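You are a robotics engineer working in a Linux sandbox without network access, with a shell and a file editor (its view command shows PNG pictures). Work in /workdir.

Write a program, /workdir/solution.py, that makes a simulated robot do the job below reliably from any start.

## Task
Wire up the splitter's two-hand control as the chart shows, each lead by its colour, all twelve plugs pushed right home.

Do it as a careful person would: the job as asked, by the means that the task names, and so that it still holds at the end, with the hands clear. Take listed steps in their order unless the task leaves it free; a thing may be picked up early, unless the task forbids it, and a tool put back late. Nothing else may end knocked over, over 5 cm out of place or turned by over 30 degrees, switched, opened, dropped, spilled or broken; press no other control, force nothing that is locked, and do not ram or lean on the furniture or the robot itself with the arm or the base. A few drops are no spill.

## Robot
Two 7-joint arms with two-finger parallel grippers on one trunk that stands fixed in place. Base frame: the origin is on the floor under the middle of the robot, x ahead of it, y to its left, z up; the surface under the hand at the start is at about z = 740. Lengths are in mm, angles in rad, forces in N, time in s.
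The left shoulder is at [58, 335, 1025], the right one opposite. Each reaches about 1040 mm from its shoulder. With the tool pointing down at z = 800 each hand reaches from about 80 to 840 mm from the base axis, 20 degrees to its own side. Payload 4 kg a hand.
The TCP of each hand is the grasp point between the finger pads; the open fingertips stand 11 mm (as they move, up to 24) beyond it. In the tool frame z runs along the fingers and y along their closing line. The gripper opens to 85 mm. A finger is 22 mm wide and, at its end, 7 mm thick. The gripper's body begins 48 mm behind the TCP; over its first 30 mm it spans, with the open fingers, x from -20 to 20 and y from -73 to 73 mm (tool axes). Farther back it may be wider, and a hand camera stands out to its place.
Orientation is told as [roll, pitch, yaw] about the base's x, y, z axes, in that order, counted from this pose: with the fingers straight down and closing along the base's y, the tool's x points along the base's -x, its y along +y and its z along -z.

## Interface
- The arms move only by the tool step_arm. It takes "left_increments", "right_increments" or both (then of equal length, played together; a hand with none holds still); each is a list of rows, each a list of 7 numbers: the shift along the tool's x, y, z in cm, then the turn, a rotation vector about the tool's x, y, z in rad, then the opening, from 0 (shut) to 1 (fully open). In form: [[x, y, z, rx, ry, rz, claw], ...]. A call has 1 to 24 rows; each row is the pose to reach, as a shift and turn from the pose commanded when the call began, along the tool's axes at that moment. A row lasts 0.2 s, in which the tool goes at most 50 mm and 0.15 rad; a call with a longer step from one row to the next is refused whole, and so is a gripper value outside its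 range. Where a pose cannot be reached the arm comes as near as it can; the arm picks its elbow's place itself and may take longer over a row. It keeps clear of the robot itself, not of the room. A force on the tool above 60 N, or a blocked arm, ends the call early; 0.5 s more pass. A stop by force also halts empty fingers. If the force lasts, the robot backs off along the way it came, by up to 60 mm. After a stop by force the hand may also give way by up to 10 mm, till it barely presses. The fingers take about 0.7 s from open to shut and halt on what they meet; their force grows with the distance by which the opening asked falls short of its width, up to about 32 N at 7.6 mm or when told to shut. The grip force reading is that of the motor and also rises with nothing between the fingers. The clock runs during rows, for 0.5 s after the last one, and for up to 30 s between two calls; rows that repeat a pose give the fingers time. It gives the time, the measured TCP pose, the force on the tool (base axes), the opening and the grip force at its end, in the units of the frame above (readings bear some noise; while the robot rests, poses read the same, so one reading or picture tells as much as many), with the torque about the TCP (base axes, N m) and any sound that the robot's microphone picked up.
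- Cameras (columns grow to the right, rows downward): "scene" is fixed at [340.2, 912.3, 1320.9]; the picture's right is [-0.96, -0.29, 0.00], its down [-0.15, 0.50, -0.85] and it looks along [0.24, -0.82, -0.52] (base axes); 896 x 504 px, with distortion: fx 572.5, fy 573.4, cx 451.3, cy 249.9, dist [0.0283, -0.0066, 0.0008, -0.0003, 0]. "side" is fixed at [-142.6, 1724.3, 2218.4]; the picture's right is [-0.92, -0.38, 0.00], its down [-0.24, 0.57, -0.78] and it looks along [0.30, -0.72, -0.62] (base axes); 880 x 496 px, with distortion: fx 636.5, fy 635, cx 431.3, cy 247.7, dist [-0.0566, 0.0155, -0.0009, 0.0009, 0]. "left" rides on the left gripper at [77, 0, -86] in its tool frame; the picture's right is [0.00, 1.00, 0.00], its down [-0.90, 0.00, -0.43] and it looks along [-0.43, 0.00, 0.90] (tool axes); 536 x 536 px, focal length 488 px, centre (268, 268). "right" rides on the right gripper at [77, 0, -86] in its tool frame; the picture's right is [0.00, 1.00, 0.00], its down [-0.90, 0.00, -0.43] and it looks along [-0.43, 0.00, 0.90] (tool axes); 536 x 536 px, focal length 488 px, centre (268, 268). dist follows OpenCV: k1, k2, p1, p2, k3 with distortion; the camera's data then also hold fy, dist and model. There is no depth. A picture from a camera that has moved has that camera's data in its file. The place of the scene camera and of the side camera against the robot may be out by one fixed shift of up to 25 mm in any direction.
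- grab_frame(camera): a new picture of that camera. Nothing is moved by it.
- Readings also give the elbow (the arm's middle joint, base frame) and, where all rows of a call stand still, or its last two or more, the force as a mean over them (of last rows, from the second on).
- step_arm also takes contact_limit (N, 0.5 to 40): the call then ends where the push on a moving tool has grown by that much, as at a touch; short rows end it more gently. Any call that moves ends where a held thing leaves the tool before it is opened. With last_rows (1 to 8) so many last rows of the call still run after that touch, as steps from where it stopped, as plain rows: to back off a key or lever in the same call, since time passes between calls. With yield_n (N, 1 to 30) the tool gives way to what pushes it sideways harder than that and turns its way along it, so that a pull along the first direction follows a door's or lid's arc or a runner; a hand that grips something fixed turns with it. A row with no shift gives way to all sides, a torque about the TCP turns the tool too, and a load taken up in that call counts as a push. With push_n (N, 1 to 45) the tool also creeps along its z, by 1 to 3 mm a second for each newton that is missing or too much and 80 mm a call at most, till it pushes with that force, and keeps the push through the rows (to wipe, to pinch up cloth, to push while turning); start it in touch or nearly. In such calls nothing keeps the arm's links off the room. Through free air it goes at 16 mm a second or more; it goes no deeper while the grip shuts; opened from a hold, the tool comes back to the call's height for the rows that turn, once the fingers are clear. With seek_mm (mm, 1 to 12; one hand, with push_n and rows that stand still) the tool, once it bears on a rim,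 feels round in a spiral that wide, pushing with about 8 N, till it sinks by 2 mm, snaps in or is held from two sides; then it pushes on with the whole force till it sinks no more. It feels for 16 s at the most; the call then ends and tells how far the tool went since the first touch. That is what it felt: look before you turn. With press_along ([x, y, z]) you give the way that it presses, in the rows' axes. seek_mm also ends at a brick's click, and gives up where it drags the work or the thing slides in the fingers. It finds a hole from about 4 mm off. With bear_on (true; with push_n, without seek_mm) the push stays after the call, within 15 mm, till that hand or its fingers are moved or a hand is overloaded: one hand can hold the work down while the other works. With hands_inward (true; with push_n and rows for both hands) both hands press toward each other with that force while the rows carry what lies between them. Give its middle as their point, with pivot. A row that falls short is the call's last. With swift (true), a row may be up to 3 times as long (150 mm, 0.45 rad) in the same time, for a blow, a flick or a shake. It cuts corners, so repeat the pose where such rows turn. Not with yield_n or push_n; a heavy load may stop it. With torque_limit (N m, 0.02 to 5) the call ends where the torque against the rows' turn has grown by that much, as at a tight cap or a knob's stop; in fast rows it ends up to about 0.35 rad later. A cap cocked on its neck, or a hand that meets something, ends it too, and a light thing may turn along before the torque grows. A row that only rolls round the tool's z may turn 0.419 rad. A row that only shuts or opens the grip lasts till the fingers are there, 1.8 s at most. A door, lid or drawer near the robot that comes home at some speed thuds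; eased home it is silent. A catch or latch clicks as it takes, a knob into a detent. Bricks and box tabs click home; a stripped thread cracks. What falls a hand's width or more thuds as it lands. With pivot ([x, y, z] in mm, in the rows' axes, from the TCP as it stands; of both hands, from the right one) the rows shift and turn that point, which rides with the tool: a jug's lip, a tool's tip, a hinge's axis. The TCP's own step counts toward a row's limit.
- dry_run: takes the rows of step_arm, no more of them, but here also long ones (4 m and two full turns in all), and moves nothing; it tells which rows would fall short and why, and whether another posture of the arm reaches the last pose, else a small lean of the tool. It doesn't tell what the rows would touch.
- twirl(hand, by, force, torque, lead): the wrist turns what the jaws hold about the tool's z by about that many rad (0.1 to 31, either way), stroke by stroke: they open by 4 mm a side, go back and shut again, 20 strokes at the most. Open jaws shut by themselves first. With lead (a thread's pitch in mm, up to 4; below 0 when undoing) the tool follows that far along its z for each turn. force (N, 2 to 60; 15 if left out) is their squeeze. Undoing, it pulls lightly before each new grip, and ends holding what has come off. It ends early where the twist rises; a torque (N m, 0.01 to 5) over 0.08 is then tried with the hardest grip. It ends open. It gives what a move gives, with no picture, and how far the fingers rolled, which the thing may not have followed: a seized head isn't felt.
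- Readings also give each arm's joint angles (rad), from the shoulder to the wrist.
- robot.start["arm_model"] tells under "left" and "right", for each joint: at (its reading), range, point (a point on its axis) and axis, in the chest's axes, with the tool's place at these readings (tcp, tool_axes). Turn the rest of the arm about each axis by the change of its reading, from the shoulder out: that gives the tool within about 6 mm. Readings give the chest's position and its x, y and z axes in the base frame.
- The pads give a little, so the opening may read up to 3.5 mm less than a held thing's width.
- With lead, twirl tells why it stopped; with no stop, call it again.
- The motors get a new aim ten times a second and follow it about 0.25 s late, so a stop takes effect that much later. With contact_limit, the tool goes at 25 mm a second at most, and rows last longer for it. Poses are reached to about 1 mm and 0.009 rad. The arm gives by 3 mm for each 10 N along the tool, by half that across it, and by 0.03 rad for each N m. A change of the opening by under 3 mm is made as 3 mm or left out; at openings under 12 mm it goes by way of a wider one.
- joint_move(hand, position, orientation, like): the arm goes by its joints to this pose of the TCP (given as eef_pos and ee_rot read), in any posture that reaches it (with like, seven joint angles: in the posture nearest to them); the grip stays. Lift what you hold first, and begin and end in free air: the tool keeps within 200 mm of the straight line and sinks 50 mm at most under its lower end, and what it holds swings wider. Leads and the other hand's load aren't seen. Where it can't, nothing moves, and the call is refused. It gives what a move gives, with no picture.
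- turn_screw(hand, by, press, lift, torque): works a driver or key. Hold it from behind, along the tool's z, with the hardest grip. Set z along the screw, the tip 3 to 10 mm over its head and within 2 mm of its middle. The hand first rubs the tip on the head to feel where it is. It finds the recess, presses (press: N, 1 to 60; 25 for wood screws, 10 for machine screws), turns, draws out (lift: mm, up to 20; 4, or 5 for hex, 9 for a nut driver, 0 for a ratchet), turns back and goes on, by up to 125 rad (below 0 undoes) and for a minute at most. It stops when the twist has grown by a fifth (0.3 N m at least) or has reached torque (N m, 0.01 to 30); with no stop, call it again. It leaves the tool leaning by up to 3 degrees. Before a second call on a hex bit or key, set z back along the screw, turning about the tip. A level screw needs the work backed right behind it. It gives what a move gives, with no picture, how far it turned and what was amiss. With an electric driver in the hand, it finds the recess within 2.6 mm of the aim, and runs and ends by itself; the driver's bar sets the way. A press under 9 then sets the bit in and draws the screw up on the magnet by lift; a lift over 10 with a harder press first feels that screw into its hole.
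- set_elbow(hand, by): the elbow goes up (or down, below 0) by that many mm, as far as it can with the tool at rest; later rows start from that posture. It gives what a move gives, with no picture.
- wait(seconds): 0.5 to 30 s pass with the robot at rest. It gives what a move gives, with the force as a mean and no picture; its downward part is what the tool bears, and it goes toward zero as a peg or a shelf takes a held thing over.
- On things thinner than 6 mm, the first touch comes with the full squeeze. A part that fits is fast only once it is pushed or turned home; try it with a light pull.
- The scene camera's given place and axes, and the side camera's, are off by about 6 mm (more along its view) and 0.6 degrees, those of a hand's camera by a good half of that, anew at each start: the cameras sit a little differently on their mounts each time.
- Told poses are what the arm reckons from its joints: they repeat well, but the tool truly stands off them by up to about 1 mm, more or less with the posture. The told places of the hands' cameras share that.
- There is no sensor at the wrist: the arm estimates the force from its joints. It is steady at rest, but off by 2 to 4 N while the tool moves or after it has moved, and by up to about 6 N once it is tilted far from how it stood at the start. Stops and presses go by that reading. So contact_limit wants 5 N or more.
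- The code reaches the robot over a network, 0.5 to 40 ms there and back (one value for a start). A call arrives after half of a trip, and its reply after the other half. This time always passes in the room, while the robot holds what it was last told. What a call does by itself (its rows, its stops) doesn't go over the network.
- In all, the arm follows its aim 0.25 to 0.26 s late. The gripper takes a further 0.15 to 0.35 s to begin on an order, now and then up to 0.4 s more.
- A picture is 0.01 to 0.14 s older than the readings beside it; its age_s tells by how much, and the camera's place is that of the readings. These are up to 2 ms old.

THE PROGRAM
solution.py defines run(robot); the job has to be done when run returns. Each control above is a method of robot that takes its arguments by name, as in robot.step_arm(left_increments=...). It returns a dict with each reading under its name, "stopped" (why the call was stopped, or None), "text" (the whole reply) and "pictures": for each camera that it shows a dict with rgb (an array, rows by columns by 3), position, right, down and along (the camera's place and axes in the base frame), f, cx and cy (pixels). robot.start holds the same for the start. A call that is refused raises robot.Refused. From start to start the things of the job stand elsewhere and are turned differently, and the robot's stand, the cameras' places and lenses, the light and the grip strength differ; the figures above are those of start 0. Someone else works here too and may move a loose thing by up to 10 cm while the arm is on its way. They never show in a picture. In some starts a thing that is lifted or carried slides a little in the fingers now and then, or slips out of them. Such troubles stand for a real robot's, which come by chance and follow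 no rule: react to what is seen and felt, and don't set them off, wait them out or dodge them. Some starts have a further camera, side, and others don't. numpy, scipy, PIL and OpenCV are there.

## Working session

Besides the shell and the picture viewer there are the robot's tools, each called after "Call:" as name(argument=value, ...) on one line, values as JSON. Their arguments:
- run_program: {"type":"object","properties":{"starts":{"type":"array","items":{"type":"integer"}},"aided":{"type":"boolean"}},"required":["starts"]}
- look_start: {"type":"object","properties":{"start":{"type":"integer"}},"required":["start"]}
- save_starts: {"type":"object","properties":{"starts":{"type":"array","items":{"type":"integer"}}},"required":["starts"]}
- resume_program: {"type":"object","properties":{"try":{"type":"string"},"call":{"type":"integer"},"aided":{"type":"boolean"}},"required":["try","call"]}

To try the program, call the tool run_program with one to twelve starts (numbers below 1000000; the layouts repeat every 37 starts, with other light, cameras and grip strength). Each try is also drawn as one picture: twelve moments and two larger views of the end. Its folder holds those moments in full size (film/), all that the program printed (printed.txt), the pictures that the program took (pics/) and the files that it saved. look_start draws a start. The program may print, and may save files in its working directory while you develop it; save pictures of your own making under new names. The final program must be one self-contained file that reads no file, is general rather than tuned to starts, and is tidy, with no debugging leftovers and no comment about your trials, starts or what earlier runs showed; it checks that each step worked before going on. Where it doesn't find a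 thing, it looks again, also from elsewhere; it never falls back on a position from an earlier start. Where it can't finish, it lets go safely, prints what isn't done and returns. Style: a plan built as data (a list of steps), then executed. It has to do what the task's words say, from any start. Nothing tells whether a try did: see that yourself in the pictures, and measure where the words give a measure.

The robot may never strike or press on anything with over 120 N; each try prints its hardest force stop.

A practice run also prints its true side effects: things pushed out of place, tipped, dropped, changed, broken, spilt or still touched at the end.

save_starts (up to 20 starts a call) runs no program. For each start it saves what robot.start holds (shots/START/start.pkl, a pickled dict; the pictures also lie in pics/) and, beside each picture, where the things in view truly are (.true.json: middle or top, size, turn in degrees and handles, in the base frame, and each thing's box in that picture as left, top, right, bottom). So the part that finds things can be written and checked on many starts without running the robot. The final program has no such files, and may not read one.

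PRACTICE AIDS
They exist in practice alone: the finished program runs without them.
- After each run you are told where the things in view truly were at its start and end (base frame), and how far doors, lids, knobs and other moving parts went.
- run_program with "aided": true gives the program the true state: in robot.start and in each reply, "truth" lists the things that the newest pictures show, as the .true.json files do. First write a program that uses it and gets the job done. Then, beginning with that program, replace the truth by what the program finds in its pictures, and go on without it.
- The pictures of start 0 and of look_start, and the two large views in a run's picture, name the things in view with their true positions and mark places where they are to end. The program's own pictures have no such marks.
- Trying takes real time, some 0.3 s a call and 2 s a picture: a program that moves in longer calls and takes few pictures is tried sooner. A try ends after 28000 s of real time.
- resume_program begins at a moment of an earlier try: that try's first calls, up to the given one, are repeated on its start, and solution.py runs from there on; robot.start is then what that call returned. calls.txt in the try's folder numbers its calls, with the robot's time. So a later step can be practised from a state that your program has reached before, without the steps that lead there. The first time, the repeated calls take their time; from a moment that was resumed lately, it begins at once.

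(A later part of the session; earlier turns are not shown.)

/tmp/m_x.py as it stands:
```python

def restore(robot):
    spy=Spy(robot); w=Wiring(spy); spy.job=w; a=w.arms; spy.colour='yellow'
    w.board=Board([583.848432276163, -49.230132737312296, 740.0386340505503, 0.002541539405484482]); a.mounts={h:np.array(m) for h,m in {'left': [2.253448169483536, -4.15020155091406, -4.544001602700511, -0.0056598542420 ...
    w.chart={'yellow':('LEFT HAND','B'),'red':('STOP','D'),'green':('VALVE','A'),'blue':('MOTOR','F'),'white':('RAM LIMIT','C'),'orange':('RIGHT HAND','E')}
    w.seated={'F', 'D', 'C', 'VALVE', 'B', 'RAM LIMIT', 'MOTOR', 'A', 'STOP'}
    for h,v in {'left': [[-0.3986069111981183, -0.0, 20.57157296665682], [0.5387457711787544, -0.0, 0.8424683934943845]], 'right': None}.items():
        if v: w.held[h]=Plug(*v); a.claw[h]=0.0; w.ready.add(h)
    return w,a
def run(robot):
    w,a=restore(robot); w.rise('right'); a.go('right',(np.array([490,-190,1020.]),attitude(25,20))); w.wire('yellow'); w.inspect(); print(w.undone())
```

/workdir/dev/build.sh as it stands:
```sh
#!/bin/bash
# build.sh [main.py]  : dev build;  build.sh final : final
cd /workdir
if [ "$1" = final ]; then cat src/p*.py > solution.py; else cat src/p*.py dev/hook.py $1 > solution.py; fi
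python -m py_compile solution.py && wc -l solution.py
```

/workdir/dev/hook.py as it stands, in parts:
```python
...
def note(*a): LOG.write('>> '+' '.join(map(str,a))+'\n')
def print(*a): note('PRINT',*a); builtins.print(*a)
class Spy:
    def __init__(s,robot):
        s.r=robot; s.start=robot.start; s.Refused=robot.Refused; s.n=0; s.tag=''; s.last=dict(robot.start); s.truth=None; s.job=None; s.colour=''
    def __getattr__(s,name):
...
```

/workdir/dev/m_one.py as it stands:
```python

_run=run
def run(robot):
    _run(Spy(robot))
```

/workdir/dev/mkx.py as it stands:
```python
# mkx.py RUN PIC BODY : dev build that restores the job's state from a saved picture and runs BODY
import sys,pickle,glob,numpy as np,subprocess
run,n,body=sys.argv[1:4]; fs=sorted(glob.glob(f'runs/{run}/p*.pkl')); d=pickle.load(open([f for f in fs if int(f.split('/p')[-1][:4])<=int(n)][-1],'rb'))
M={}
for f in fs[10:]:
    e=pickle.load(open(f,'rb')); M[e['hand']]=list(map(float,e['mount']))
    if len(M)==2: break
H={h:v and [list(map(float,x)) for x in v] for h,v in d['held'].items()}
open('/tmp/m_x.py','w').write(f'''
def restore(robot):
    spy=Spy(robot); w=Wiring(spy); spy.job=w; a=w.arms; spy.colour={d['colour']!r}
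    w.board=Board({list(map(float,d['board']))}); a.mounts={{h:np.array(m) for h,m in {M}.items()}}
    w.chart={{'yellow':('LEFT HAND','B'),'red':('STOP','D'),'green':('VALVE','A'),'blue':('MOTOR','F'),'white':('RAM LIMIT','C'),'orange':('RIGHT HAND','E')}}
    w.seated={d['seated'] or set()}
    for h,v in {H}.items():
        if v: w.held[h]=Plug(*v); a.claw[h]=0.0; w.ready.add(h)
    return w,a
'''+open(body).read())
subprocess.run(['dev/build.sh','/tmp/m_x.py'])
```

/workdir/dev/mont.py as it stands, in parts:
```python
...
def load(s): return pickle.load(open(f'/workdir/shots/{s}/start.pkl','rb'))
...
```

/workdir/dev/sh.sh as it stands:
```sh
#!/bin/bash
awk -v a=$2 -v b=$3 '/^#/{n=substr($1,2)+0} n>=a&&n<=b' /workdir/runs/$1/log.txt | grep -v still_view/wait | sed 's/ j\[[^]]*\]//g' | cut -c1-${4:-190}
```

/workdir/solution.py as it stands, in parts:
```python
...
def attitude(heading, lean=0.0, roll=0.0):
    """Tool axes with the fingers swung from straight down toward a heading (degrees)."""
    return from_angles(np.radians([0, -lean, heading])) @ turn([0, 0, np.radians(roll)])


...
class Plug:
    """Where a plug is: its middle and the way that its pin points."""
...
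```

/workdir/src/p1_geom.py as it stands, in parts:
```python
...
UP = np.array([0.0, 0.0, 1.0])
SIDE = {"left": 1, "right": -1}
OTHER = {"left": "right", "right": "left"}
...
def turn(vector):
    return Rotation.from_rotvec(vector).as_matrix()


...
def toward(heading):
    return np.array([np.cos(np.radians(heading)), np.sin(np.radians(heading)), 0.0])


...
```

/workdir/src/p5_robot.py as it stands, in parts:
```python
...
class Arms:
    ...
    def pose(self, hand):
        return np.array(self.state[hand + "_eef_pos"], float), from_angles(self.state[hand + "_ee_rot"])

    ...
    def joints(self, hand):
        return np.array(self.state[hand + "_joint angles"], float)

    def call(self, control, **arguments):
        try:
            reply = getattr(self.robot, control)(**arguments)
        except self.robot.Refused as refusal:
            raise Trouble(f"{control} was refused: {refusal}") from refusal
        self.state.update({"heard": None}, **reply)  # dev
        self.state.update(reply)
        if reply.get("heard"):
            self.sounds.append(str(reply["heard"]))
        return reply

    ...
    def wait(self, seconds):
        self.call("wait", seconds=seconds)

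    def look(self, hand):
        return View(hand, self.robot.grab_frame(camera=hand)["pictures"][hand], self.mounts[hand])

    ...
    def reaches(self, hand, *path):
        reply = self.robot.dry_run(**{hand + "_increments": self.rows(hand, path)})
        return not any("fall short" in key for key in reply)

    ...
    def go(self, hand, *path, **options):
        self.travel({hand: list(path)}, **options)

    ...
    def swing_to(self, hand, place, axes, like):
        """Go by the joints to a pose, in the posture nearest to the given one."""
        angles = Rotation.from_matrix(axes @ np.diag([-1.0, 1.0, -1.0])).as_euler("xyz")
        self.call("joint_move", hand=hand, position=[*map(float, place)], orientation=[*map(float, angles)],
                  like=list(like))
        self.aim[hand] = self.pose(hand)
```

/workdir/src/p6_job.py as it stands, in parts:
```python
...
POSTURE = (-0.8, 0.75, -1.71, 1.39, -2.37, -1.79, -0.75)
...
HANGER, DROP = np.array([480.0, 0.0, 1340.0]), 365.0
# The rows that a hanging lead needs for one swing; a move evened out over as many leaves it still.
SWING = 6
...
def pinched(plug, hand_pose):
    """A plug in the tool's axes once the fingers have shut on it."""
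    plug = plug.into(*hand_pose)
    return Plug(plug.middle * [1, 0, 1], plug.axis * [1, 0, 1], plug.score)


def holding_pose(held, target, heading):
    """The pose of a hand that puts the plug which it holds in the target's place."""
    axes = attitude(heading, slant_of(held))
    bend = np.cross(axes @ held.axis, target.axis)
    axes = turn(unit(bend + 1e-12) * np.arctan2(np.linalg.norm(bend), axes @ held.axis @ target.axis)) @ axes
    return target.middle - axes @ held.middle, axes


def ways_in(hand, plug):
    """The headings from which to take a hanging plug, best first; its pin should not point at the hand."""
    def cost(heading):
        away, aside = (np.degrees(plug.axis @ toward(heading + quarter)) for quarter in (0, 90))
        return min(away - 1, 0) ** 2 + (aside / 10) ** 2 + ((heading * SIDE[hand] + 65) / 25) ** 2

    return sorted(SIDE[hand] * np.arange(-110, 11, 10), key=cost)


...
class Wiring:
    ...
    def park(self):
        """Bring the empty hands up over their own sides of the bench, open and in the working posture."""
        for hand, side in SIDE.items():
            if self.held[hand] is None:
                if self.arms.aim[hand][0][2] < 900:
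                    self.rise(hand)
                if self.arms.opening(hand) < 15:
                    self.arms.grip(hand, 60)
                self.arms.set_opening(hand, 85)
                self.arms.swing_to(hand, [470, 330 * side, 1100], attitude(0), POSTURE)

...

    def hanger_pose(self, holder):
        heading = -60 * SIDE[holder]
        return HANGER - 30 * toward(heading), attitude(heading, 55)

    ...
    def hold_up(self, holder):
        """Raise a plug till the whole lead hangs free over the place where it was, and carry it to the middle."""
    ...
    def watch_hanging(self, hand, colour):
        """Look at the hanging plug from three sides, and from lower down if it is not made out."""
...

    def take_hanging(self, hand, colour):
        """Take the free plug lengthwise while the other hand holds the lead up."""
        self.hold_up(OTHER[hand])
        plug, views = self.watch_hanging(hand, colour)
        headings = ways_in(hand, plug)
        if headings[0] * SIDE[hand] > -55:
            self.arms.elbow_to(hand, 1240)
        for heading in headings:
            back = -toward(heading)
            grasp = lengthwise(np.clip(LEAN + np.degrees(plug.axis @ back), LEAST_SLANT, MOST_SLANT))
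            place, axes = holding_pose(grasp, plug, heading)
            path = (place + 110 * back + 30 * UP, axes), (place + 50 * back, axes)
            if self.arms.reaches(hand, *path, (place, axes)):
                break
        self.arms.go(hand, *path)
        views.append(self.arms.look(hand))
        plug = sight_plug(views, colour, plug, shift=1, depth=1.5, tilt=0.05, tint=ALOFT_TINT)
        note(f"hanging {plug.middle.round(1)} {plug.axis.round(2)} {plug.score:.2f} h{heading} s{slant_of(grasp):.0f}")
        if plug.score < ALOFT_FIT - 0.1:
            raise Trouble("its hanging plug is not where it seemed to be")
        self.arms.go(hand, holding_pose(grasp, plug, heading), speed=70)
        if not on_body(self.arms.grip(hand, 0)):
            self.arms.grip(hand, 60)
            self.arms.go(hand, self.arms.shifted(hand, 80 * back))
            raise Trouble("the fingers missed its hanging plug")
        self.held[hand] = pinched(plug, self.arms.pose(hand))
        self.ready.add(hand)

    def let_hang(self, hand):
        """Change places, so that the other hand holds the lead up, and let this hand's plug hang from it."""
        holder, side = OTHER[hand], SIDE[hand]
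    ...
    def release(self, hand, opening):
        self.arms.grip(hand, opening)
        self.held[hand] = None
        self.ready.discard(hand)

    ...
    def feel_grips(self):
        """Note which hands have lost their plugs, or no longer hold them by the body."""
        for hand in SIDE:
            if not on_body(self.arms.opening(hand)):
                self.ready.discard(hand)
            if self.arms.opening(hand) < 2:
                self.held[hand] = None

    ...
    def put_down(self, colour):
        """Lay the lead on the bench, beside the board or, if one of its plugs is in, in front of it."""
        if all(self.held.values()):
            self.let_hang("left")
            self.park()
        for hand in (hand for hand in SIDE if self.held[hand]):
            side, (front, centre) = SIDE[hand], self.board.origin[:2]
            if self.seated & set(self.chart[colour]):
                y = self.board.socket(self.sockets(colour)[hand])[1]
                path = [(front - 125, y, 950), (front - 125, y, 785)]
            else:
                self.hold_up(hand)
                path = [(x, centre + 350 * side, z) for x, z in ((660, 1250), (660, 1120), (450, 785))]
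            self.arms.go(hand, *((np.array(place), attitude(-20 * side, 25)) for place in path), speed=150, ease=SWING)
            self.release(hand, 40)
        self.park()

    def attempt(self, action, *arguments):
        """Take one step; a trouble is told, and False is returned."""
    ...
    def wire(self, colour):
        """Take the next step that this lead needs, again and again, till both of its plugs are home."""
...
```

```bash
cd /workdir && python - <<'E'
p='src/p6_job.py'; s=open(p).read()
def rep(a,b):
    global s
    assert s.count(a)==1,a
    s=s.replace(a,b)
rep('''def ways_in(hand, plug):
    """The headings from which to take a hanging plug, best first; its pin should not point at the hand."""
    def cost(heading):
        away, aside = (np.degrees(plug.axis @ toward(heading + quarter)) for quarter in (0, 90))
        return min(away - 1, 0) ** 2 + (aside / 10) ** 2 + ((heading * SIDE[hand] + 65) / 25) ** 2

    return sorted(SIDE[hand] * np.arange(-110, 11, 10), key=cost)
''','''def ways_in(hand, axis):
    """The (cost, heading) of the ways to take a hanging plug, best first; its pin should not point at the hand."""
    def cost(heading):
        away, aside = (np.degrees(axis @ toward(heading + quarter)) for quarter in (0, 90))
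        return min(away - 1, 0) ** 2 + (aside / 10) ** 2 + ((heading * SIDE[hand] + 65) / 25) ** 2

    return sorted((cost(heading), heading) for heading in SIDE[hand] * np.arange(-110, -29, 10))
''')
rep('''# The rows that a hanging lead needs''','''# The turns (degrees) that the holding hand can give a lead whose free plug hangs crooked.
TWISTS = (0, 20, 40, -30, -60)
# The rows that a hanging lead needs''')
rep('''    def hanger_pose(self, holder):
        heading = -60 * SIDE[holder]
''','''    def hanger_pose(self, holder, twist=0):
        heading = (twist - 60) * SIDE[holder]
''')
rep('''    def take_hanging(self, hand, colour):
        """Take the free plug lengthwise while the other hand holds the lead up."""
        self.hold_up(OTHER[hand])
        plug, views = self.watch_hanging(hand, colour)
        headings = ways_in(hand, plug)
        if headings[0] * SIDE[hand] > -55:
''','''    def turn_lead(self, hand, plug):
        """Turn the hanging lead if that makes its plug much easier for this hand to take; True if it was turned."""
        def cost(twist):
            return ways_in(hand, turn(np.radians(twist * SIDE[holder]) * UP) @ plug.axis)[0][0] + 6 * bool(twist)

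        holder = OTHER[hand]
        twist = next(twist for twist in sorted(TWISTS, key=cost)
                     if not twist or self.arms.reaches(holder, self.hanger_pose(holder, twist)))
        note(f"twist {twist} {[round(cost(t)) for t in TWISTS]}")
        if twist:
            self.arms.go(holder, self.hanger_pose(holder, twist), spin=0.4, ease=SWING)
        return bool(twist)

    def take_hanging(self, hand, colour):
        """Take the free plug lengthwise while the other hand holds the lead up."""
        self.hold_up(OTHER[hand])
        plug, views = self.watch_hanging(hand, colour)
        if self.turn_lead(hand, plug):
            plug, views = self.watch_hanging(hand, colour)
        headings = [heading for _, heading in ways_in(hand, plug.axis)]
        if headings[0] * SIDE[hand] > -55:
''')
rep('''            self.let_hang("left")
            self.park()
''','''            lower = min(SIDE, key=lambda hand: self.arms.aim[hand][0][2])
            if not self.attempt(self.let_hang, lower):
                self.release(lower, 40)
            self.park()
''')
open(p,'w').write(s)
E
dev/sh.sh 024_start25 50 76; dev/sh.sh 032_start36 100 131 | tail -22
```

```text
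#50 let_hang/elbow_to t=105/155 l [480,140,1151] F[0,0,0] op14.4 e1184  
#51 let_hang t=107/160 l [481,16,977] F[1,2,1] op14.4 e924 | r [465,-25,1340] F[0,0,-2] op14.8 e1297  
#52 release/grip t=108/163 l [481,16,977] F[1,2,1] op60.0 e925  
#53 let_hang t=111/168 l [480,125,1091] F[-1,0,-1] op60.0 e1280  
#54 take_hanging/hold_up t=113/170 r [465,-25,1340] F[0,-1,-5] op14.8 e1297  
#55 watch_hanging/swing_to t=115/173 l [512,121,1090] F[-1,1,-2] op60.0 e1178  
#57 pic left watch_hanging/still_view [474,-10,1328]t18 [489,13,987]t28 rerr[0.1,-0.3,0.5]t-1
#59 pic left watch_hanging/still_view [474,-10,1328]t18 [489,13,987]t28 rerr[0.1,-0.3,0.5]t-1
#61 pic left watch_hanging/still_view [474,-10,1328]t18 [489,13,987]t28 rerr[0.1,-0.3,0.5]t-1
#63 pic left watch_hanging/still_view [474,-10,1328]t18 [489,13,987]t28 rerr[0.1,-0.3,0.5]t-1
#64 take_hanging/watch_hanging t=132/191 l [448,121,1090] F[1,1,0] op60.0 e1240  
#65 pic left take_hanging/watch_hanging [474,-10,1328]t18 [489,13,987]t28 rerr[0.1,-0.1,0.2]t-1
#66 take_hanging/watch_hanging t=133/193 l [392,87,1090] F[2,2,0] op60.0 e1368  
#67 pic left take_hanging/watch_hanging [474,-10,1328]t18 [489,13,987]t28 rerr[0.1,-0.2,0.2]t-1
>> hanging [489.2  12.6 987.5] [-0.19  0.42 -0.89] 1.19
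#68 take_hanging/elbow_to t=141/206 l [392,87,1090] F[0,1,1] op60.0 e1244  
#70 take_hanging t=143/211 l [431,-6,1003] F[0,0,0] op60.0 e1325  
#71 pic left take_hanging [474,-10,1328]t18 [489,13,987]t28 rerr[0.1,-0.1,0.2]t-1
>> hanging [489.3  12.2 987.1] [-0.19  0.42 -0.89] 1.09 h10 s38
#72 take_hanging t=145/213 l [480,2,1002] F[-2,2,-1] op60.0 e1318  
#73 take_hanging/grip t=147/215 l [480,2,1003] F[-2,2,0] op14.4 e1318  
#74 plug_in/part_hands t=148/218 l [480,71,1003] F[-1,0,0] op14.4 e1349 | r [465,-73,1256] F[0,-1,-2] op14.8 e1233  
>> PRINT plug_in: the left hand fell short of its aim.
#75 recover/wait t=150/221   
#76 plug_in/part_hands t=151/224 l [480,160,1004] F[0,0,2] op14.4 e1381 | r [465,-162,1180] F[0,1,-3] op14.8 e1146  
#109 let_hang t=188/341 l [466,25,1340] F[1,2,-1] op14.8 e1307 | r [482,-18,977] F[2,0,1] op14.4 e962  
#110 release/grip t=190/347 r [481,-18,977] F[3,1,0] op60.4 e962  
#111 let_hang t=193/355 r [480,-126,1090] F[2,2,1] op60.4 e1284  
#112 hold_up/hold_up t=195/359 l [466,25,1340] F[1,1,0] op14.8 e1307  
#113 watch_hanging/swing_to t=197/365 r [512,-120,1090] F[1,-1,2] op60.4 e1177  
#115 pic right watch_hanging/still_view [506,-7,981]t32 [474,12,1327]t27 lerr[2.2,0.5,0.0]t-0
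#117 pic right watch_hanging/still_view [506,-8,981]t32 [474,12,1327]t27 lerr[2.2,0.5,0.0]t-0
#119 pic right watch_hanging/still_view [506,-8,981]t32 [474,12,1327]t27 lerr[2.2,0.5,0.0]t-0
#120 take_hanging/watch_hanging t=210/400 r [448,-122,1090] F[2,1,0] op60.4 e1242  
#121 pic right take_hanging/watch_hanging [506,-8,981]t32 [474,12,1328]t27 lerr[1.3,0.8,-0.5]t-0
#122 take_hanging/watch_hanging t=212/405 r [391,-89,1090] F[3,2,1] op60.4 e1365  
#123 pic right take_hanging/watch_hanging [506,-7,981]t32 [474,12,1328]t27 lerr[1.3,0.8,-0.5]t-0
>> hanging [506.6  -6.8 980.7] [-0.1  -0.44 -0.89] 1.19
#124 take_hanging/elbow_to t=219/426 r [392,-89,1090] F[2,2,-2] op60.4 e1245  
#126 take_hanging t=222/435 r [447,10,995] F[0,1,-1] op60.4 e1318  
#127 pic right take_hanging [506,-7,981]t32 [474,12,1328]t27 lerr[1.3,0.6,-0.5]t-0
>> hanging [506.4  -7.2 980.3] [-0.13 -0.51 -0.85] 1.09 h-10 s37
#128 take_hanging t=224/441 r [496,2,994] F[-1,1,-1] op60.4 e1298  
#129 take_hanging/grip t=225/446 r [496,2,994] F[0,1,-2] op14.4 e1298  
#130 plug_in/part_hands t=227/451 l [465,95,1218] F[1,0,0] op14.8 e1215 | r [496,-81,995] F[0,2,-2] op14.4 e1337  
>> PRINT plug_in: the left hand fell short of its aim.
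#131 recover/wait t=228/455   
```

```bash
cd /workdir && cat > /tmp/b.py <<'E'
def run(robot):
    w,a=restore(robot); w.ready=set()
    for t in (20,40,0,-30,-60,0):
        ok=a.reaches('right',w.hanger_pose('right',t)); note('reach',t,ok)
        w.attempt(a.go,'right',w.hanger_pose('right',t)) if 0 else a.go('right',w.hanger_pose('right',t),spin=0.4,ease=SWING)
        a.wait(3); a.look('left')
    w.ready={'right'}
    w.wire('white')
E
python dev/mkx.py 024_start25 67 /tmp/b.py; grep -n '^ *6[4-9]\b' runs/024_start25/calls.txt | head
```

```text
1335 solution.py
64:64 131.5 s step_arm
65:65 131.6 s grab_frame
66:66 133.3 s step_arm
67:67 133.3 s grab_frame
68:68 140.7 s set_elbow
69:69 140.7 s dry_run
```

Call:
resume_program(try="024_start25", call=67, aided=true)

```text
start 25: the program crashed; ended at 162 s after 18 calls; force stops 0; side effects: hc white a is still touched; picture: runs/033_start25/film.png
truly, at the start (base frame, mm): green lead middle [629.0, 380.0, 743.0]; green plug middle [503.0, 366.0, 747.0], turned -76.0 degrees; green plug middle [511.0, 333.0, 747.0], turned -76.0 degrees; yellow lead middle [555.0, -505.0, 743.0]; yellow plug middle [451.0, -430.0, 747.0], turned -118.0 degrees; yellow plug middle [435.0, -460.0, 747.0], turned -118.0 degrees; white lead middle [494.0, 254.0, 744.0]; white plug middle [376.0, 232.0, 747.0], turned -87.0 degrees; white plug middle [378.0, 198.0, 747.0], turned -87.0 degrees; red lead middle [554.0, -323.0, 743.0]; red plug middle [447.0, -254.0, 747.0], turned -115.0 degrees; red plug middle [433.0, -285.0, 747.0], turned -115.0 degrees; orange lead middle [694.0, 481.0, 743.0]; orange plug middle [569.0, 459.0, 747.0], turned -72.0 degrees; orange plug middle [579.0, 427.0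, 747.0], turned -72.0 degrees; blue lead middle [686.0, -402.0, 744.0]
truly, at the end (base frame, mm): green lead middle [629.0, 380.0, 743.0]; green plug middle [503.0, 366.0, 747.0], turned -76.0 degrees; green plug middle [511.0, 333.0, 747.0], turned -76.0 degrees; yellow lead middle [555.0, -505.0, 743.0]; yellow plug middle [451.0, -430.0, 747.0], turned -118.0 degrees; yellow plug middle [435.0, -460.0, 747.0], turned -118.0 degrees; white lead middle [496.0, 3.0, 1205.0]; white plug middle [486.0, -11.0, 1329.0], turned -142.0 degrees; white plug middle [489.0, 13.0, 987.0], turned -12.0 degrees; red lead middle [554.0, -323.0, 743.0]; red plug middle [447.0, -254.0, 747.0], turned -115.0 degrees; red plug middle [433.0, -285.0, 747.0], turned -115.0 degrees; orange lead middle [694.0, 481.0, 743.0]; orange plug middle [569.0, 459.0, 747.0], turned -72.0 degrees; orange plug middle [579.0, 427.0, 747.0], turned -72.0 degrees; blue lead middle [686.0, -402.0, 744.0]
Traceback (most recent call last):
  File "solution.py", line 1332, in run
    w.attempt(a.go,'right',w.hanger_pose('right',t)) if 0 else a.go('right',w.hanger_pose('right',t),spin=0.4,ease=SWING)
                                                               ~~~~^^^^^^^^^^^^^^^^^^^^^^^^^^^^^^^^^^^^^^^^^^^^^^^^^^^^^^
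  File "solution.py", line 645, in go
    self.travel({hand: list(path)}, **options)
    ~~~~~~~~~~~^^^^^^^^^^^^^^^^^^^^^^^^^^^^^^^
  File "solution.py", line 642, in travel
    raise Trouble(f"the {short[0]} hand fell short of its aim")
<run_path>.Trouble: the right hand fell short of its aim
```

```bash
cd /workdir && cat runs/033_start25/log.txt | cut -c1-200; cat dev/kin.py; python -c "
import pickle;d=pickle.load(open('shots/0/start.pkl','rb'));print(d['arm_model']['left']['range'])"
```

```text
>> reach 20 True
#2  t=136/153 r [457,-19,1340] F[0,1,-2] op14.8 j[-0.4,0.7,-2.3,1.4,-1.8,-1.5,-0.8] e1355  
#3 wait t=139/156   
#4 pic left  [471,-8,1328]t18 [489,13,987]t28 rerr[0.4,-0.1,0.6]t-1
>> reach 40 True
#6  t=142/161 r [452,-11,1340] F[0,0,-2] op14.8 j[-0.3,0.4,-2.0,1.4,-1.8,-1.5,-1.1] e1408  
#7 wait t=145/164   
#8 pic left  [468,-5,1329]t19 [489,13,987]t28 rerr[0.1,-0.3,-0.5]t-1
>> reach 0 True
#10  t=149/171 r [465,-26,1340] F[-1,0,-4] op14.8 j[-0.4,0.9,-2.4,1.4,-1.9,-1.5,-0.4] e1296  
#11 wait t=152/174   
#12 pic left  [474,-11,1328]t19 [489,13,987]t28 rerr[0.4,0.1,0.0]t-1
>> reach -30 True
#14  t=155/179 r [480,-30,1340] F[-1,0,-4] op14.8 j[-0.2,1.0,-2.5,1.0,-2.1,-1.7,0.2] e1247  
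#15 wait t=159/182   
#16 pic left  [481,-13,1328]t18 [489,13,987]t28 rerr[0.9,-0.6,-0.2]t-1
>> reach -60 False
#18  t=162/187 r [493,-27,1340] F[0,0,-4] op14.8 j[0.1,0.9,-1.9,0.2,-2.5,-2.1,1.0] e1299  
import numpy as np, pickle
from scipy.spatial.transform import Rotation as Rot
D=pickle.load(open('/workdir/shots/0/start.pkl','rb')); M=D['arm_model']; CH=np.array([0,0,1024.7])
def rot(a,t):
    a=np.asarray(a,float);a=a/np.linalg.norm(a);K=np.array([[0,-a[2],a[1]],[a[2],0,-a[0]],[-a[1],a[0],0]]);return np.eye(3)+np.sin(t)*K+(1-np.cos(t))*K@K
def fk(h,q):
    m=M[h]; R=np.eye(3); t=np.zeros(3); P=[];A=[]
    for i in range(7):
        p=np.array(m['point'][i]); a=np.array(m['axis'][i]); P.append(R@p+t+CH); A.append(R@a)
        Q=rot(a,q[i]-m['at'][i]); t=t+R@(p-Q@p); R=R@Q
    return R@np.array(m['tcp'])+t+CH, R@np.array(m['tool_axes']).T, np.array(P), np.array(A)
def swivel(h,q):
    _,_,P,_=fk(h,q); s,e,w=P[1],P[3],P[5]; u=(w-s)/np.linalg.norm(w-s); up=np.array([0,0,1.])-u*u[2]; up/=np.linalg.norm(up); l=np.cross(up,u)
    return np.degrees(np.arctan2((e-s)@l,(e-s)@up))*(1 if h=='left' else -1)
if __name__=='__main__':
    import re,sys
    for f in sys.argv[1:]:
        for l in open(f):
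            m=re.search(r' ([lr]) t=([\d.]+) .* j (\[.*?\])',l)
            if m:
                h={'l':'left','r':'right'}[m[1]]; q=eval(m[3]); p,R,P,A=fk(h,q); print(m[1],m[2],p.round(),'elb',P[3].round(),'wr',P[5].round(),round(swivel(h,q)),q[4:])
[[-3.05433, 3.05433], [-2.19911, 2.19911], [-3.05433, 3.05433], [0.03491, 2.53073], [-3.05433, 3.05433], [-2.04204, 2.04204], [-3.05433, 3.05433]]
```

```bash
cd /workdir && python - <<'E'
import re
p='src/p6_job.py'; s=open(p).read()
def rep(a,b):
    global s
    assert s.count(a)==1,a
    s=s.replace(a,b)
rep('''def ways_in(hand, axis):
    """The (cost, heading) of the ways to take a hanging plug, best first; its pin should not point at the hand."""
    def cost(heading):
        away, aside = (np.degrees(axis @ toward(heading + quarter)) for quarter in (0, 90))
        return min(away - 1, 0) ** 2 + (aside / 10) ** 2 + ((heading * SIDE[hand] + 65) / 25) ** 2

    return sorted((cost(heading), heading) for heading in SIDE[hand] * np.arange(-110, -29, 10))
''','''def ways_in(hand, plug):
    """The headings from which to take a hanging plug, best first; its pin should not point at the hand."""
    def cost(heading):
        away, aside = (np.degrees(plug.axis @ toward(heading + quarter)) for quarter in (0, 90))
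        return min(away - 1, 0) ** 2 + (aside / 10) ** 2 + ((heading * SIDE[hand] + 65) / 25) ** 2

    return sorted(SIDE[hand] * np.arange(-110, 11, 10), key=cost)
''')
rep('''# The turns (degrees) that the holding hand can give a lead whose free plug hangs crooked.
TWISTS = (0, 20, 40, -30, -60)
''','')
rep('''    def hanger_pose(self, holder, twist=0):
        heading = (twist - 60) * SIDE[holder]
''','''    def hanger_pose(self, holder):
        heading = -60 * SIDE[holder]
''')
a=s.index('    def turn_lead'); b=s.index('    def take_hanging'); s=s[:a]+s[b:]
rep('''        if self.turn_lead(hand, plug):
            plug, views = self.watch_hanging(hand, colour)
        headings = [heading for _, heading in ways_in(hand, plug.axis)]
''','''        headings = ways_in(hand, plug)
''')
open(p,'w').write(s)
E
dev/sh.sh 032_start35 335 375 230 | grep -v 'still_view' | cut -c1-200;  grep -n '^#34[5-9]\|^#35[0-9]' runs/032_start35/log.txt | grep -o '^[0-9]*:#[0-9]* \|j\[[^]]*\]' | paste -sd' ' | cut -c1-1200
```

```text
#336 take_hanging/watch_hanging t=565/994 l [448,121,1090] F[-2,-1,2] op60.0 e1241  
#337 pic left take_hanging/watch_hanging [447,13,997]t54 [473,-10,1328]t18 rerr[-0.7,0.0,2.0]t-1
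#338 take_hanging/watch_hanging t=567/998 l [392,89,1090] F[-1,-3,3] op60.0 e1364  
#339 pic left take_hanging/watch_hanging [447,13,997]t54 [473,-10,1328]t18 rerr[-0.7,0.1,2.0]t-1
>> hanging [447.5  11.9 997.8] [ 0.8  -0.1  -0.59] 1.42
#340 take_hanging/elbow_to t=571/1006 l [392,88,1090] F[-1,-4,3] op60.0 e1242  
#343 take_hanging t=575/1013 l [378,24,1001] F[-3,-7,2] op60.0 e1329  
#344 pic left take_hanging [447,13,997]t54 [473,-10,1328]t18 rerr[-0.7,0.1,2.0]t-1
>> hanging [447.4  11.6 997.7] [ 0.8  -0.11 -0.59] 1.40 h-10 s28
#345 take_hanging t=577/1017 l [428,15,1001] F[-3,-4,1] op60.0 e1336  
#346 take_hanging/grip t=578/1019 l [428,15,1001] F[-2,-7,2] op14.8 e1334  
#347 plug_in/part_hands t=579/1023 l [428,55,1001] F[-2,-4,2] op14.8 e1315 | r [463,-72,1261] F[0,0,3] op14.8 e1289  
>> PRINT plug_in: the left hand fell short of its aim.
#348 recover/wait t=581/1025   
#349 plug_in/part_hands t=582/1027 l [428,57,1002] F[-2,-6,2] op14.8 e1292 | r [463,-81,1251] F[-1,1,3] op14.8 e1281  
>> PRINT plug_in: the left hand fell short of its aim.
#350 recover/wait t=583/1030   
#351 plug_in/part_hands t=584/1031 l [428,58,1002] F[-2,-6,1] op14.8 e1292 | r [463,-91,1243] F[0,0,3] op14.8 e1273  
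>> PRINT plug_in: the left hand fell short of its aim.
#352 recover/wait t=585/1034   
#353 put_down/let_hang t=586/1036 l [428,58,1002] F[-2,-6,3] op14.8 e1293 | r [464,-93,1241] F[0,0,3] op14.8 e1273  
>> PRINT put_down: the left hand fell short of its aim.
#354 recover/wait t=588/1038   
#355 plug_in/part_hands t=588/1039 l [429,59,1002] F[-2,-5,2] op14.8 e1293 | r [463,-103,1234] F[-1,0,3] op14.8 e1266  
>> PRINT plug_in: the left hand fell short of its aim.
#356 recover/wait t=590/1042   
#357 plug_in/part_hands t=591/1045 l [430,60,1002] F[-2,-4,3] op14.8 e1294 | r [463,-112,1228] F[0,0,4] op14.8 e1259  
>> PRINT plug_in: the left hand fell short of its aim.
#358 recover/wait t=592/1047   
#359 put_down/let_hang t=593/1049 l [430,60,1003] F[-2,-4,0] op14.8 e1292 | r [464,-113,1226] F[-1,0,5] op14.8 e1261  
>> PRINT put_down: the left hand fell short of its aim.
#360 recover/wait t=594/1051   
#361 plug_in/part_hands t=595/1053 l [430,61,1003] F[-3,-6,2] op14.8 e1292 | r [464,-123,1220] F[-1,-1,5] op14.8 e1253  
>> PRINT plug_in: the left hand fell short of its aim.
#362 recover/wait t=597/1056   
#363 plug_in/part_hands t=597/1058 l [431,62,1003] F[0,-6,2] op14.8 e1292 | r [464,-133,1216] F[0,0,3] op14.8 e1246  
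>> PRINT plug_in: the left hand fell short of its aim.
#364 recover/wait t=599/1061   
#365 put_down/let_hang t=600/1063 l [431,62,1004] F[-1,-5,4] op14.8 e1297 | r [464,-132,1214] F[1,-1,3] op14.8 e1247  
>> PRINT put_down: the left hand fell short of its aim.
#366 release/grip t=601/1066 l [431,62,1004] F[-1,-5,4] op40.4 e1297  
#367 release/grip t=602/1069 r [464,-132,1214] F[1,-2,3] op40.4 e1248  thud, thud
#368 park/swing_to t=609/1076 l [470,330,1100] F[-1,-1,1] op40.4 e1344  
#369 park/swing_to t=611/1078 r [470,-330,1100] F[0,1,0] op40.4 e1343  
#370 park/swing_to t=612/1078 l [470,330,1100] F[-1,-1,-1] op40.4 e1344  
#371 park/swing_to t=613/1079 r [470,-330,1100] F[0,1,0] op40.4 e1343  
#372 spot_lead/look_from t=614/1080 l [470,330,1100] F[-1,0,2] op85.2 e1345 | r [470,-331,1100] F[0,1,2] op85.2 e1344  
#373 pic left spot_lead/look_from [528,443,747]t90 [533,412,748]t94
#374 pic right spot_lead/look_from [528,443,747]t90 [533,412,748]t94
#375 pick_up t=618/1084 l [534,499,897] F[0,-2,0] op85.2 e1216  
379:#345  j[0.9,0.7,-0.6,2.4,-1.2,-1.7,-2.9] 380:#346  j[0.9,0.8,-0.5,2.4,-1.2,-1.8,-2.9] 381:#347  j[0.8,0.8,-0.7,2.5,-1.2,-1.9,-3.0] j[-0.8,0.9,-2.3,1.7,-2.1,-1.1,-0.3] 383:#348  384:#349  j[0.7,0.9,-0.9,2.5,-1.2,-2.0,-2.9] j[-0.8,0.9,-2.3,1.7,-2.1,-1.1,-0.3] 386:#350  387:#351  j[0.7,0.9,-0.9,2.5,-1.2,-2.0,-2.9] j[-0.8,1.0,-2.3,1.7,-2.1,-1.1,-0.3] 389:#352  390:#353  j[0.7,0.9,-0.9,2.5,-1.2,-2.0,-2.9] j[-0.8,1.0,-2.3,1.7,-2.1,-1.1,-0.3] 392:#354  393:#355  j[0.7,0.9,-0.9,2.5,-1.2,-2.0,-2.9] j[-0.8,1.0,-2.3,1.7,-2.1,-1.1,-0.3] 395:#356  396:#357  j[0.7,0.9,-0.9,2.5,-1.2,-2.0,-2.9] j[-0.8,1.0,-2.3,1.7,-2.1,-1.1,-0.3] 398:#358  399:#359  j[0.7,0.9,-0.9,2.5,-1.2,-2.1,-2.9] j[-0.8,1.0,-2.3,1.8,-2.1,-1.1,-0.3]
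```

```bash
cd /workdir && python - <<'E'
p='src/p6_job.py'; s=open(p).read()
def rep(a,b):
    global s
    assert s.count(a)==1,a
    s=s.replace(a,b)
rep('''        self.held[hand] = pinched(plug, self.arms.pose(hand))
        self.ready.add(hand)
''','''        self.held[hand] = pinched(plug, self.arms.pose(hand))
        self.ready.add(hand)
        sideways = SIDE[hand] * min(heading * SIDE[hand], -45)
        self.arms.go(hand, holding_pose(self.held[hand], Plug(plug.middle, -UP), sideways))
''')
rep('''        for hand in SIDE:
            if self.held[hand] and self.arms.joints(hand)[1] < 0.2:
                self.arms.swing_to(hand, *self.arms.aim[hand], POSTURE)
''','''        for hand, side in SIDE.items():
            place = self.arms.aim[hand][0]
            if self.held[hand] and place[2] > 900 and self.arms.wound_up(hand):
                self.arms.swing_to(hand, place, attitude(-45 * side, 45), POSTURE)
''')
open(p,'w').write(s)
p='src/p5_robot.py'; s=open(p).read()
rep('''    def call(self, control''','''    def wound_up(self, hand):
        """Whether the arm is near a joint's limit or has its elbow turned inward."""
        swing, spread, _, elbow, _, _, roll = self.joints(hand)
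        return swing > 0.7 or spread < 0.2 or elbow > 2.4 or abs(roll) > 2.8

    def call(self, control''')
open(p,'w').write(s)
E
cat > /tmp/b.py <<'E'
def run(robot):
    w,a=restore(robot)
    w.wire(w.arms.robot.colour)
E
python dev/mkx.py 032_start35 339 /tmp/b.py; tail -12 solution.py | cut -c1-200; grep -h 'r \[' runs/024_start25/log.txt | grep -o 'r \[[^|]*' | grep -o 'j\[[^]]*\]' | python -c "
import sys,numpy as np
J=np.array([eval(l[1:]) for l in sys.stdin]); print(J.min(0),J.max(0))"
```

```text
1321 solution.py

def restore(robot):
    spy=Spy(robot); w=Wiring(spy); spy.job=w; a=w.arms; spy.colour='red'
    w.board=Board([582.674017619394, 99.7027556249329, 739.8167130962855, 0.0004058413519330547]); a.mounts={h:np.array(m) for h,m in {'left': [2.524498080047138, -0.1907681086656809, -0.1959070844078
    w.chart={'yellow':('LEFT HAND','B'),'red':('STOP','D'),'green':('VALVE','A'),'blue':('MOTOR','F'),'white':('RAM LIMIT','C'),'orange':('RIGHT HAND','E')}
    w.seated={'C', 'RAM LIMIT'}
    for h,v in {'left': None, 'right': [[0.0, 0.0, 20.5], [0.5877852522924731, 0.0, 0.8090169943749475]]}.items():
        if v: w.held[h]=Plug(*v); a.claw[h]=0.0; w.ready.add(h)
    return w,a
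def run(robot):
    w,a=restore(robot)
    w.wire(w.arms.robot.colour)
[-1.6  0.5 -2.5  1.2 -2.7 -1.8 -1.9] [ 0.2  1.8 -1.   2.4 -0.9 -0.5  1. ]
```

Call:
resume_program(try="032_start35", call=339, aided=true)

```text
start 35: the program crashed; ended at 579 s after 4 calls; force stops 0; side effects: hc red b is still touched; picture: runs/034_start35/film.png
truly, at the start (base frame, mm): green lead middle [655.0, 435.0, 745.0]; green plug middle [528.0, 443.0, 747.0], turned 84.0 degrees; green plug middle [533.0, 412.0, 748.0], turned 105.0 degrees; yellow lead middle [738.0, -295.0, 744.0]; yellow plug middle [613.0, -304.0, 747.0], turned -78.0 degrees; yellow plug middle [615.0, -336.0, 747.0], turned -79.0 degrees; white lead middle [547.0, 359.0, 744.0]; white plug middle [435.0, 326.0, 747.0], turned -84.0 degrees; white plug middle [439.0, 292.0, 747.0], turned -84.0 degrees; red lead middle [713.0, -235.0, 744.0]; red plug middle [606.0, -156.0, 747.0], turned -116.0 degrees; red plug middle [600.0, -193.0, 747.0], turned -125.0 degrees; orange lead middle [683.0, 503.0, 743.0]; orange plug middle [573.0, 567.0, 747.0], turned -112.0 degrees; orange plug middle [559.0, 535.0, 747.0], turned -112.0 degrees; blue lead middle [564.0, -179.0, 743.0]
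truly, at the end (base frame, mm): green lead middle [655.0, 435.0, 745.0]; green plug middle [528.0, 443.0, 747.0], turned 84.0 degrees; green plug middle [533.0, 412.0, 748.0], turned 105.0 degrees; yellow lead middle [615.0, -204.0, 746.0]; yellow plug middle [569.0, -322.0, 747.0], turned -12.0 degrees; yellow plug middle [603.0, -331.0, 747.0], turned -14.0 degrees; white lead middle [685.0, 31.0, 819.0]; white plug middle [699.0, 121.0, 812.0], turned -148.0 degrees; white plug middle [582.0, -17.0, 796.0], turned -25.0 degrees; red lead middle [449.0, 17.0, 1199.0]; red plug middle [447.0, 13.0, 997.0], turned -125.0 degrees; red plug middle [474.0, -10.0, 1328.0], turned 20.0 degrees; orange lead middle [683.0, 503.0, 743.0]; orange plug middle [573.0, 567.0, 747.0], turned -112.0 degrees; orange plug middle [559.0, 535.0, 747.0], turned -112.0 degrees; blue lead middle [565.0, -179.0, 743.0]
Traceback (most recent call last):
  File "solution.py", line 1321, in run
    w.wire(w.arms.robot.colour)
    ~~~~~~^^^^^^^^^^^^^^^^^^^^^
  File "solution.py", line 1220, in wire
    if self.attempt(*((self.put_down, colour) if in_a_row == 3 else step)):
       ~~~~~~~~~~~~^^^^^^^^^^^^^^^^^^^^^^^^^^^^^^^^^^^^^^^^^^^^^^^^^^^^^^^
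  File "solution.py", line 1205, in attempt
    action(*arguments)
    ~~~~~~^^^^^^^^^^^^
  File "solution.py", line 922, in take_hanging
    plug, views = self.watch_hanging(hand, colour)
                  ~~~~~~~~~~~~~~~~~~^^^^^^^^^^^^^^
  File "solution.py", line 909, in watch_hanging
    views = [self.still_view(hand)]
             ~~~~~~~~~~~~~~~^^^^^^
  File "solution.py", line 899, in still_view
    views = [*views[-2:], self.arms.look(hand)]
                          ~~~~~~~~~~~~~~^^^^^^
  File "solution.py", line 596, in look
    return View(hand, self.robot.grab_frame(camera=hand)["pictures"][hand], self.mounts[hand])
                      ~~~~~~~~~~~~~~~~~~~~~^^^^^^^^^^^^^
  File "solution.py", line 1294, in g
    if 'still_view' in tag and getattr(s,'prev',('',''))[0]==tag and os.path.exists(s.prev[1]): os.remove(s.prev[1])
                               ~~~~~~~~~~~~~~~~~~~~~~~~~^^^
TypeError: 'function' object is not subscriptable
```

```bash
cd /workdir && sed -i "s/s.job=None; s.colour=''/s.job=None; s.colour=''; s.prev=('','')/" dev/hook.py && python dev/mkx.py 032_start35 339 /tmp/b.py
```

```text
1321 solution.py
```

Call:
resume_program(try="032_start35", call=339, aided=true)

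```text
start 35: the program ran to its end; ended at 667 s after 56 calls; force stops 0; side effects: none; picture: runs/035_start35/film.png
truly, at the start (base frame, mm): green lead middle [655.0, 435.0, 745.0]; green plug middle [528.0, 443.0, 747.0], turned 84.0 degrees; green plug middle [533.0, 412.0, 748.0], turned 105.0 degrees; yellow lead middle [738.0, -295.0, 744.0]; yellow plug middle [613.0, -304.0, 747.0], turned -78.0 degrees; yellow plug middle [615.0, -336.0, 747.0], turned -79.0 degrees; white lead middle [547.0, 359.0, 744.0]; white plug middle [435.0, 326.0, 747.0], turned -84.0 degrees; white plug middle [439.0, 292.0, 747.0], turned -84.0 degrees; red lead middle [713.0, -235.0, 744.0]; red plug middle [606.0, -156.0, 747.0], turned -116.0 degrees; red plug middle [600.0, -193.0, 747.0], turned -125.0 degrees; orange lead middle [683.0, 503.0, 743.0]; orange plug middle [573.0, 567.0, 747.0], turned -112.0 degrees; orange plug middle [559.0, 535.0, 747.0], turned -112.0 degrees; blue lead middle [564.0, -179.0, 743.0]
truly, at the end (base frame, mm): green lead middle [655.0, 435.0, 745.0]; green plug middle [528.0, 443.0, 747.0], turned 84.0 degrees; green plug middle [533.0, 412.0, 748.0], turned 105.0 degrees; yellow lead middle [615.0, -204.0, 746.0]; yellow plug middle [569.0, -322.0, 747.0], turned -12.0 degrees; yellow plug middle [603.0, -331.0, 747.0], turned -14.0 degrees; white lead middle [685.0, 31.0, 818.0]; white plug middle [699.0, 121.0, 812.0], turned -148.0 degrees; white plug middle [582.0, -17.0, 796.0], turned -25.0 degrees; red lead middle [693.0, 188.0, 827.0]; red plug middle [582.0, 217.0, 796.0], turned -153.0 degrees; red plug middle [699.0, 79.0, 812.0], turned -16.0 degrees; orange lead middle [683.0, 503.0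, 743.0]; orange plug middle [573.0, 567.0, 747.0], turned -112.0 degrees; orange plug middle [559.0, 535.0, 747.0], turned -112.0 degrees; blue lead middle [565.0, -179.0, 743.0]
```

```bash
cd /workdir && grep -v 'still_view\|^>> tap\|^>> held\|^>> mouth' runs/035_start35/log.txt | sed 's/ F\[[^]]*\]//g; s/ t=[0-9/]*//' | sed -n 8,20p | cut -c1-200; dev/build.sh dev/m_one.py
```

```text
#13 take_hanging/elbow_to l [392,88,1090] op60.0 j[-0.4,1.0,-2.3,2.0,-1.9,-1.6,-1.1] e1244  
#16 take_hanging l [378,24,1000] op60.0 j[1.1,0.8,-0.6,2.5,-1.4,-1.8,-3.0] e1328  
#17 pic left take_hanging [447,13,997]t54 [474,-10,1327]t17 rerr[0.2,-0.0,2.0]t-2
>> hanging [447.8  11.8 997.9] [ 0.81 -0.1  -0.58] 1.43 h-10 s28
#18 take_hanging l [428,16,1000] op60.0 j[0.9,0.8,-0.6,2.4,-1.2,-1.8,-2.9] e1333  
#19 take_hanging/grip l [428,15,1000] op14.8 j[0.9,0.8,-0.6,2.4,-1.2,-1.8,-2.9] e1332  
#20 take_hanging l [441,19,1015] op14.8 j[-0.3,0.5,-1.4,1.9,-2.3,-0.8,-0.6] e1390  
#21 plug_in/part_hands l [441,109,1015] op14.8 j[-0.7,0.6,-1.6,2.0,-2.3,-0.8,-0.5] e1383 | r [465,-117,1180] op14.8 j[-0.9,1.1,-2.3,1.9,-2.0,-1.0,-0.3] e1238  
#22 plug_in l [573,299,950] op14.8 j[-1.1,1.0,-1.5,1.9,-2.1,-0.7,-0.1] e1273 | r [689,72,878] op14.8 j[0.1,1.2,-1.2,1.3,-1.5,-1.0,-1.1] e1199  
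#23 pic right plug_in/look_at_held [581,292,934]t8 [701,78,860]t2 lerr[0.9,-0.2,-1.3]t+0 rerr[-0.5,0.6,2.0]t+2
#24 plug_in r [689,72,849] op14.8 j[0.1,1.2,-1.1,1.4,-1.5,-0.9,-1.2] e1187  
#25 tap/press r [687,77,842] op14.8 j[0.1,1.2,-1.1,1.4,-1.4,-0.9,-1.2] e1184  
#26 tap/press r [690,72,842] op14.8 j[0.1,1.2,-1.1,1.4,-1.4,-0.9,-1.2] e1182  
1313 solution.py
```

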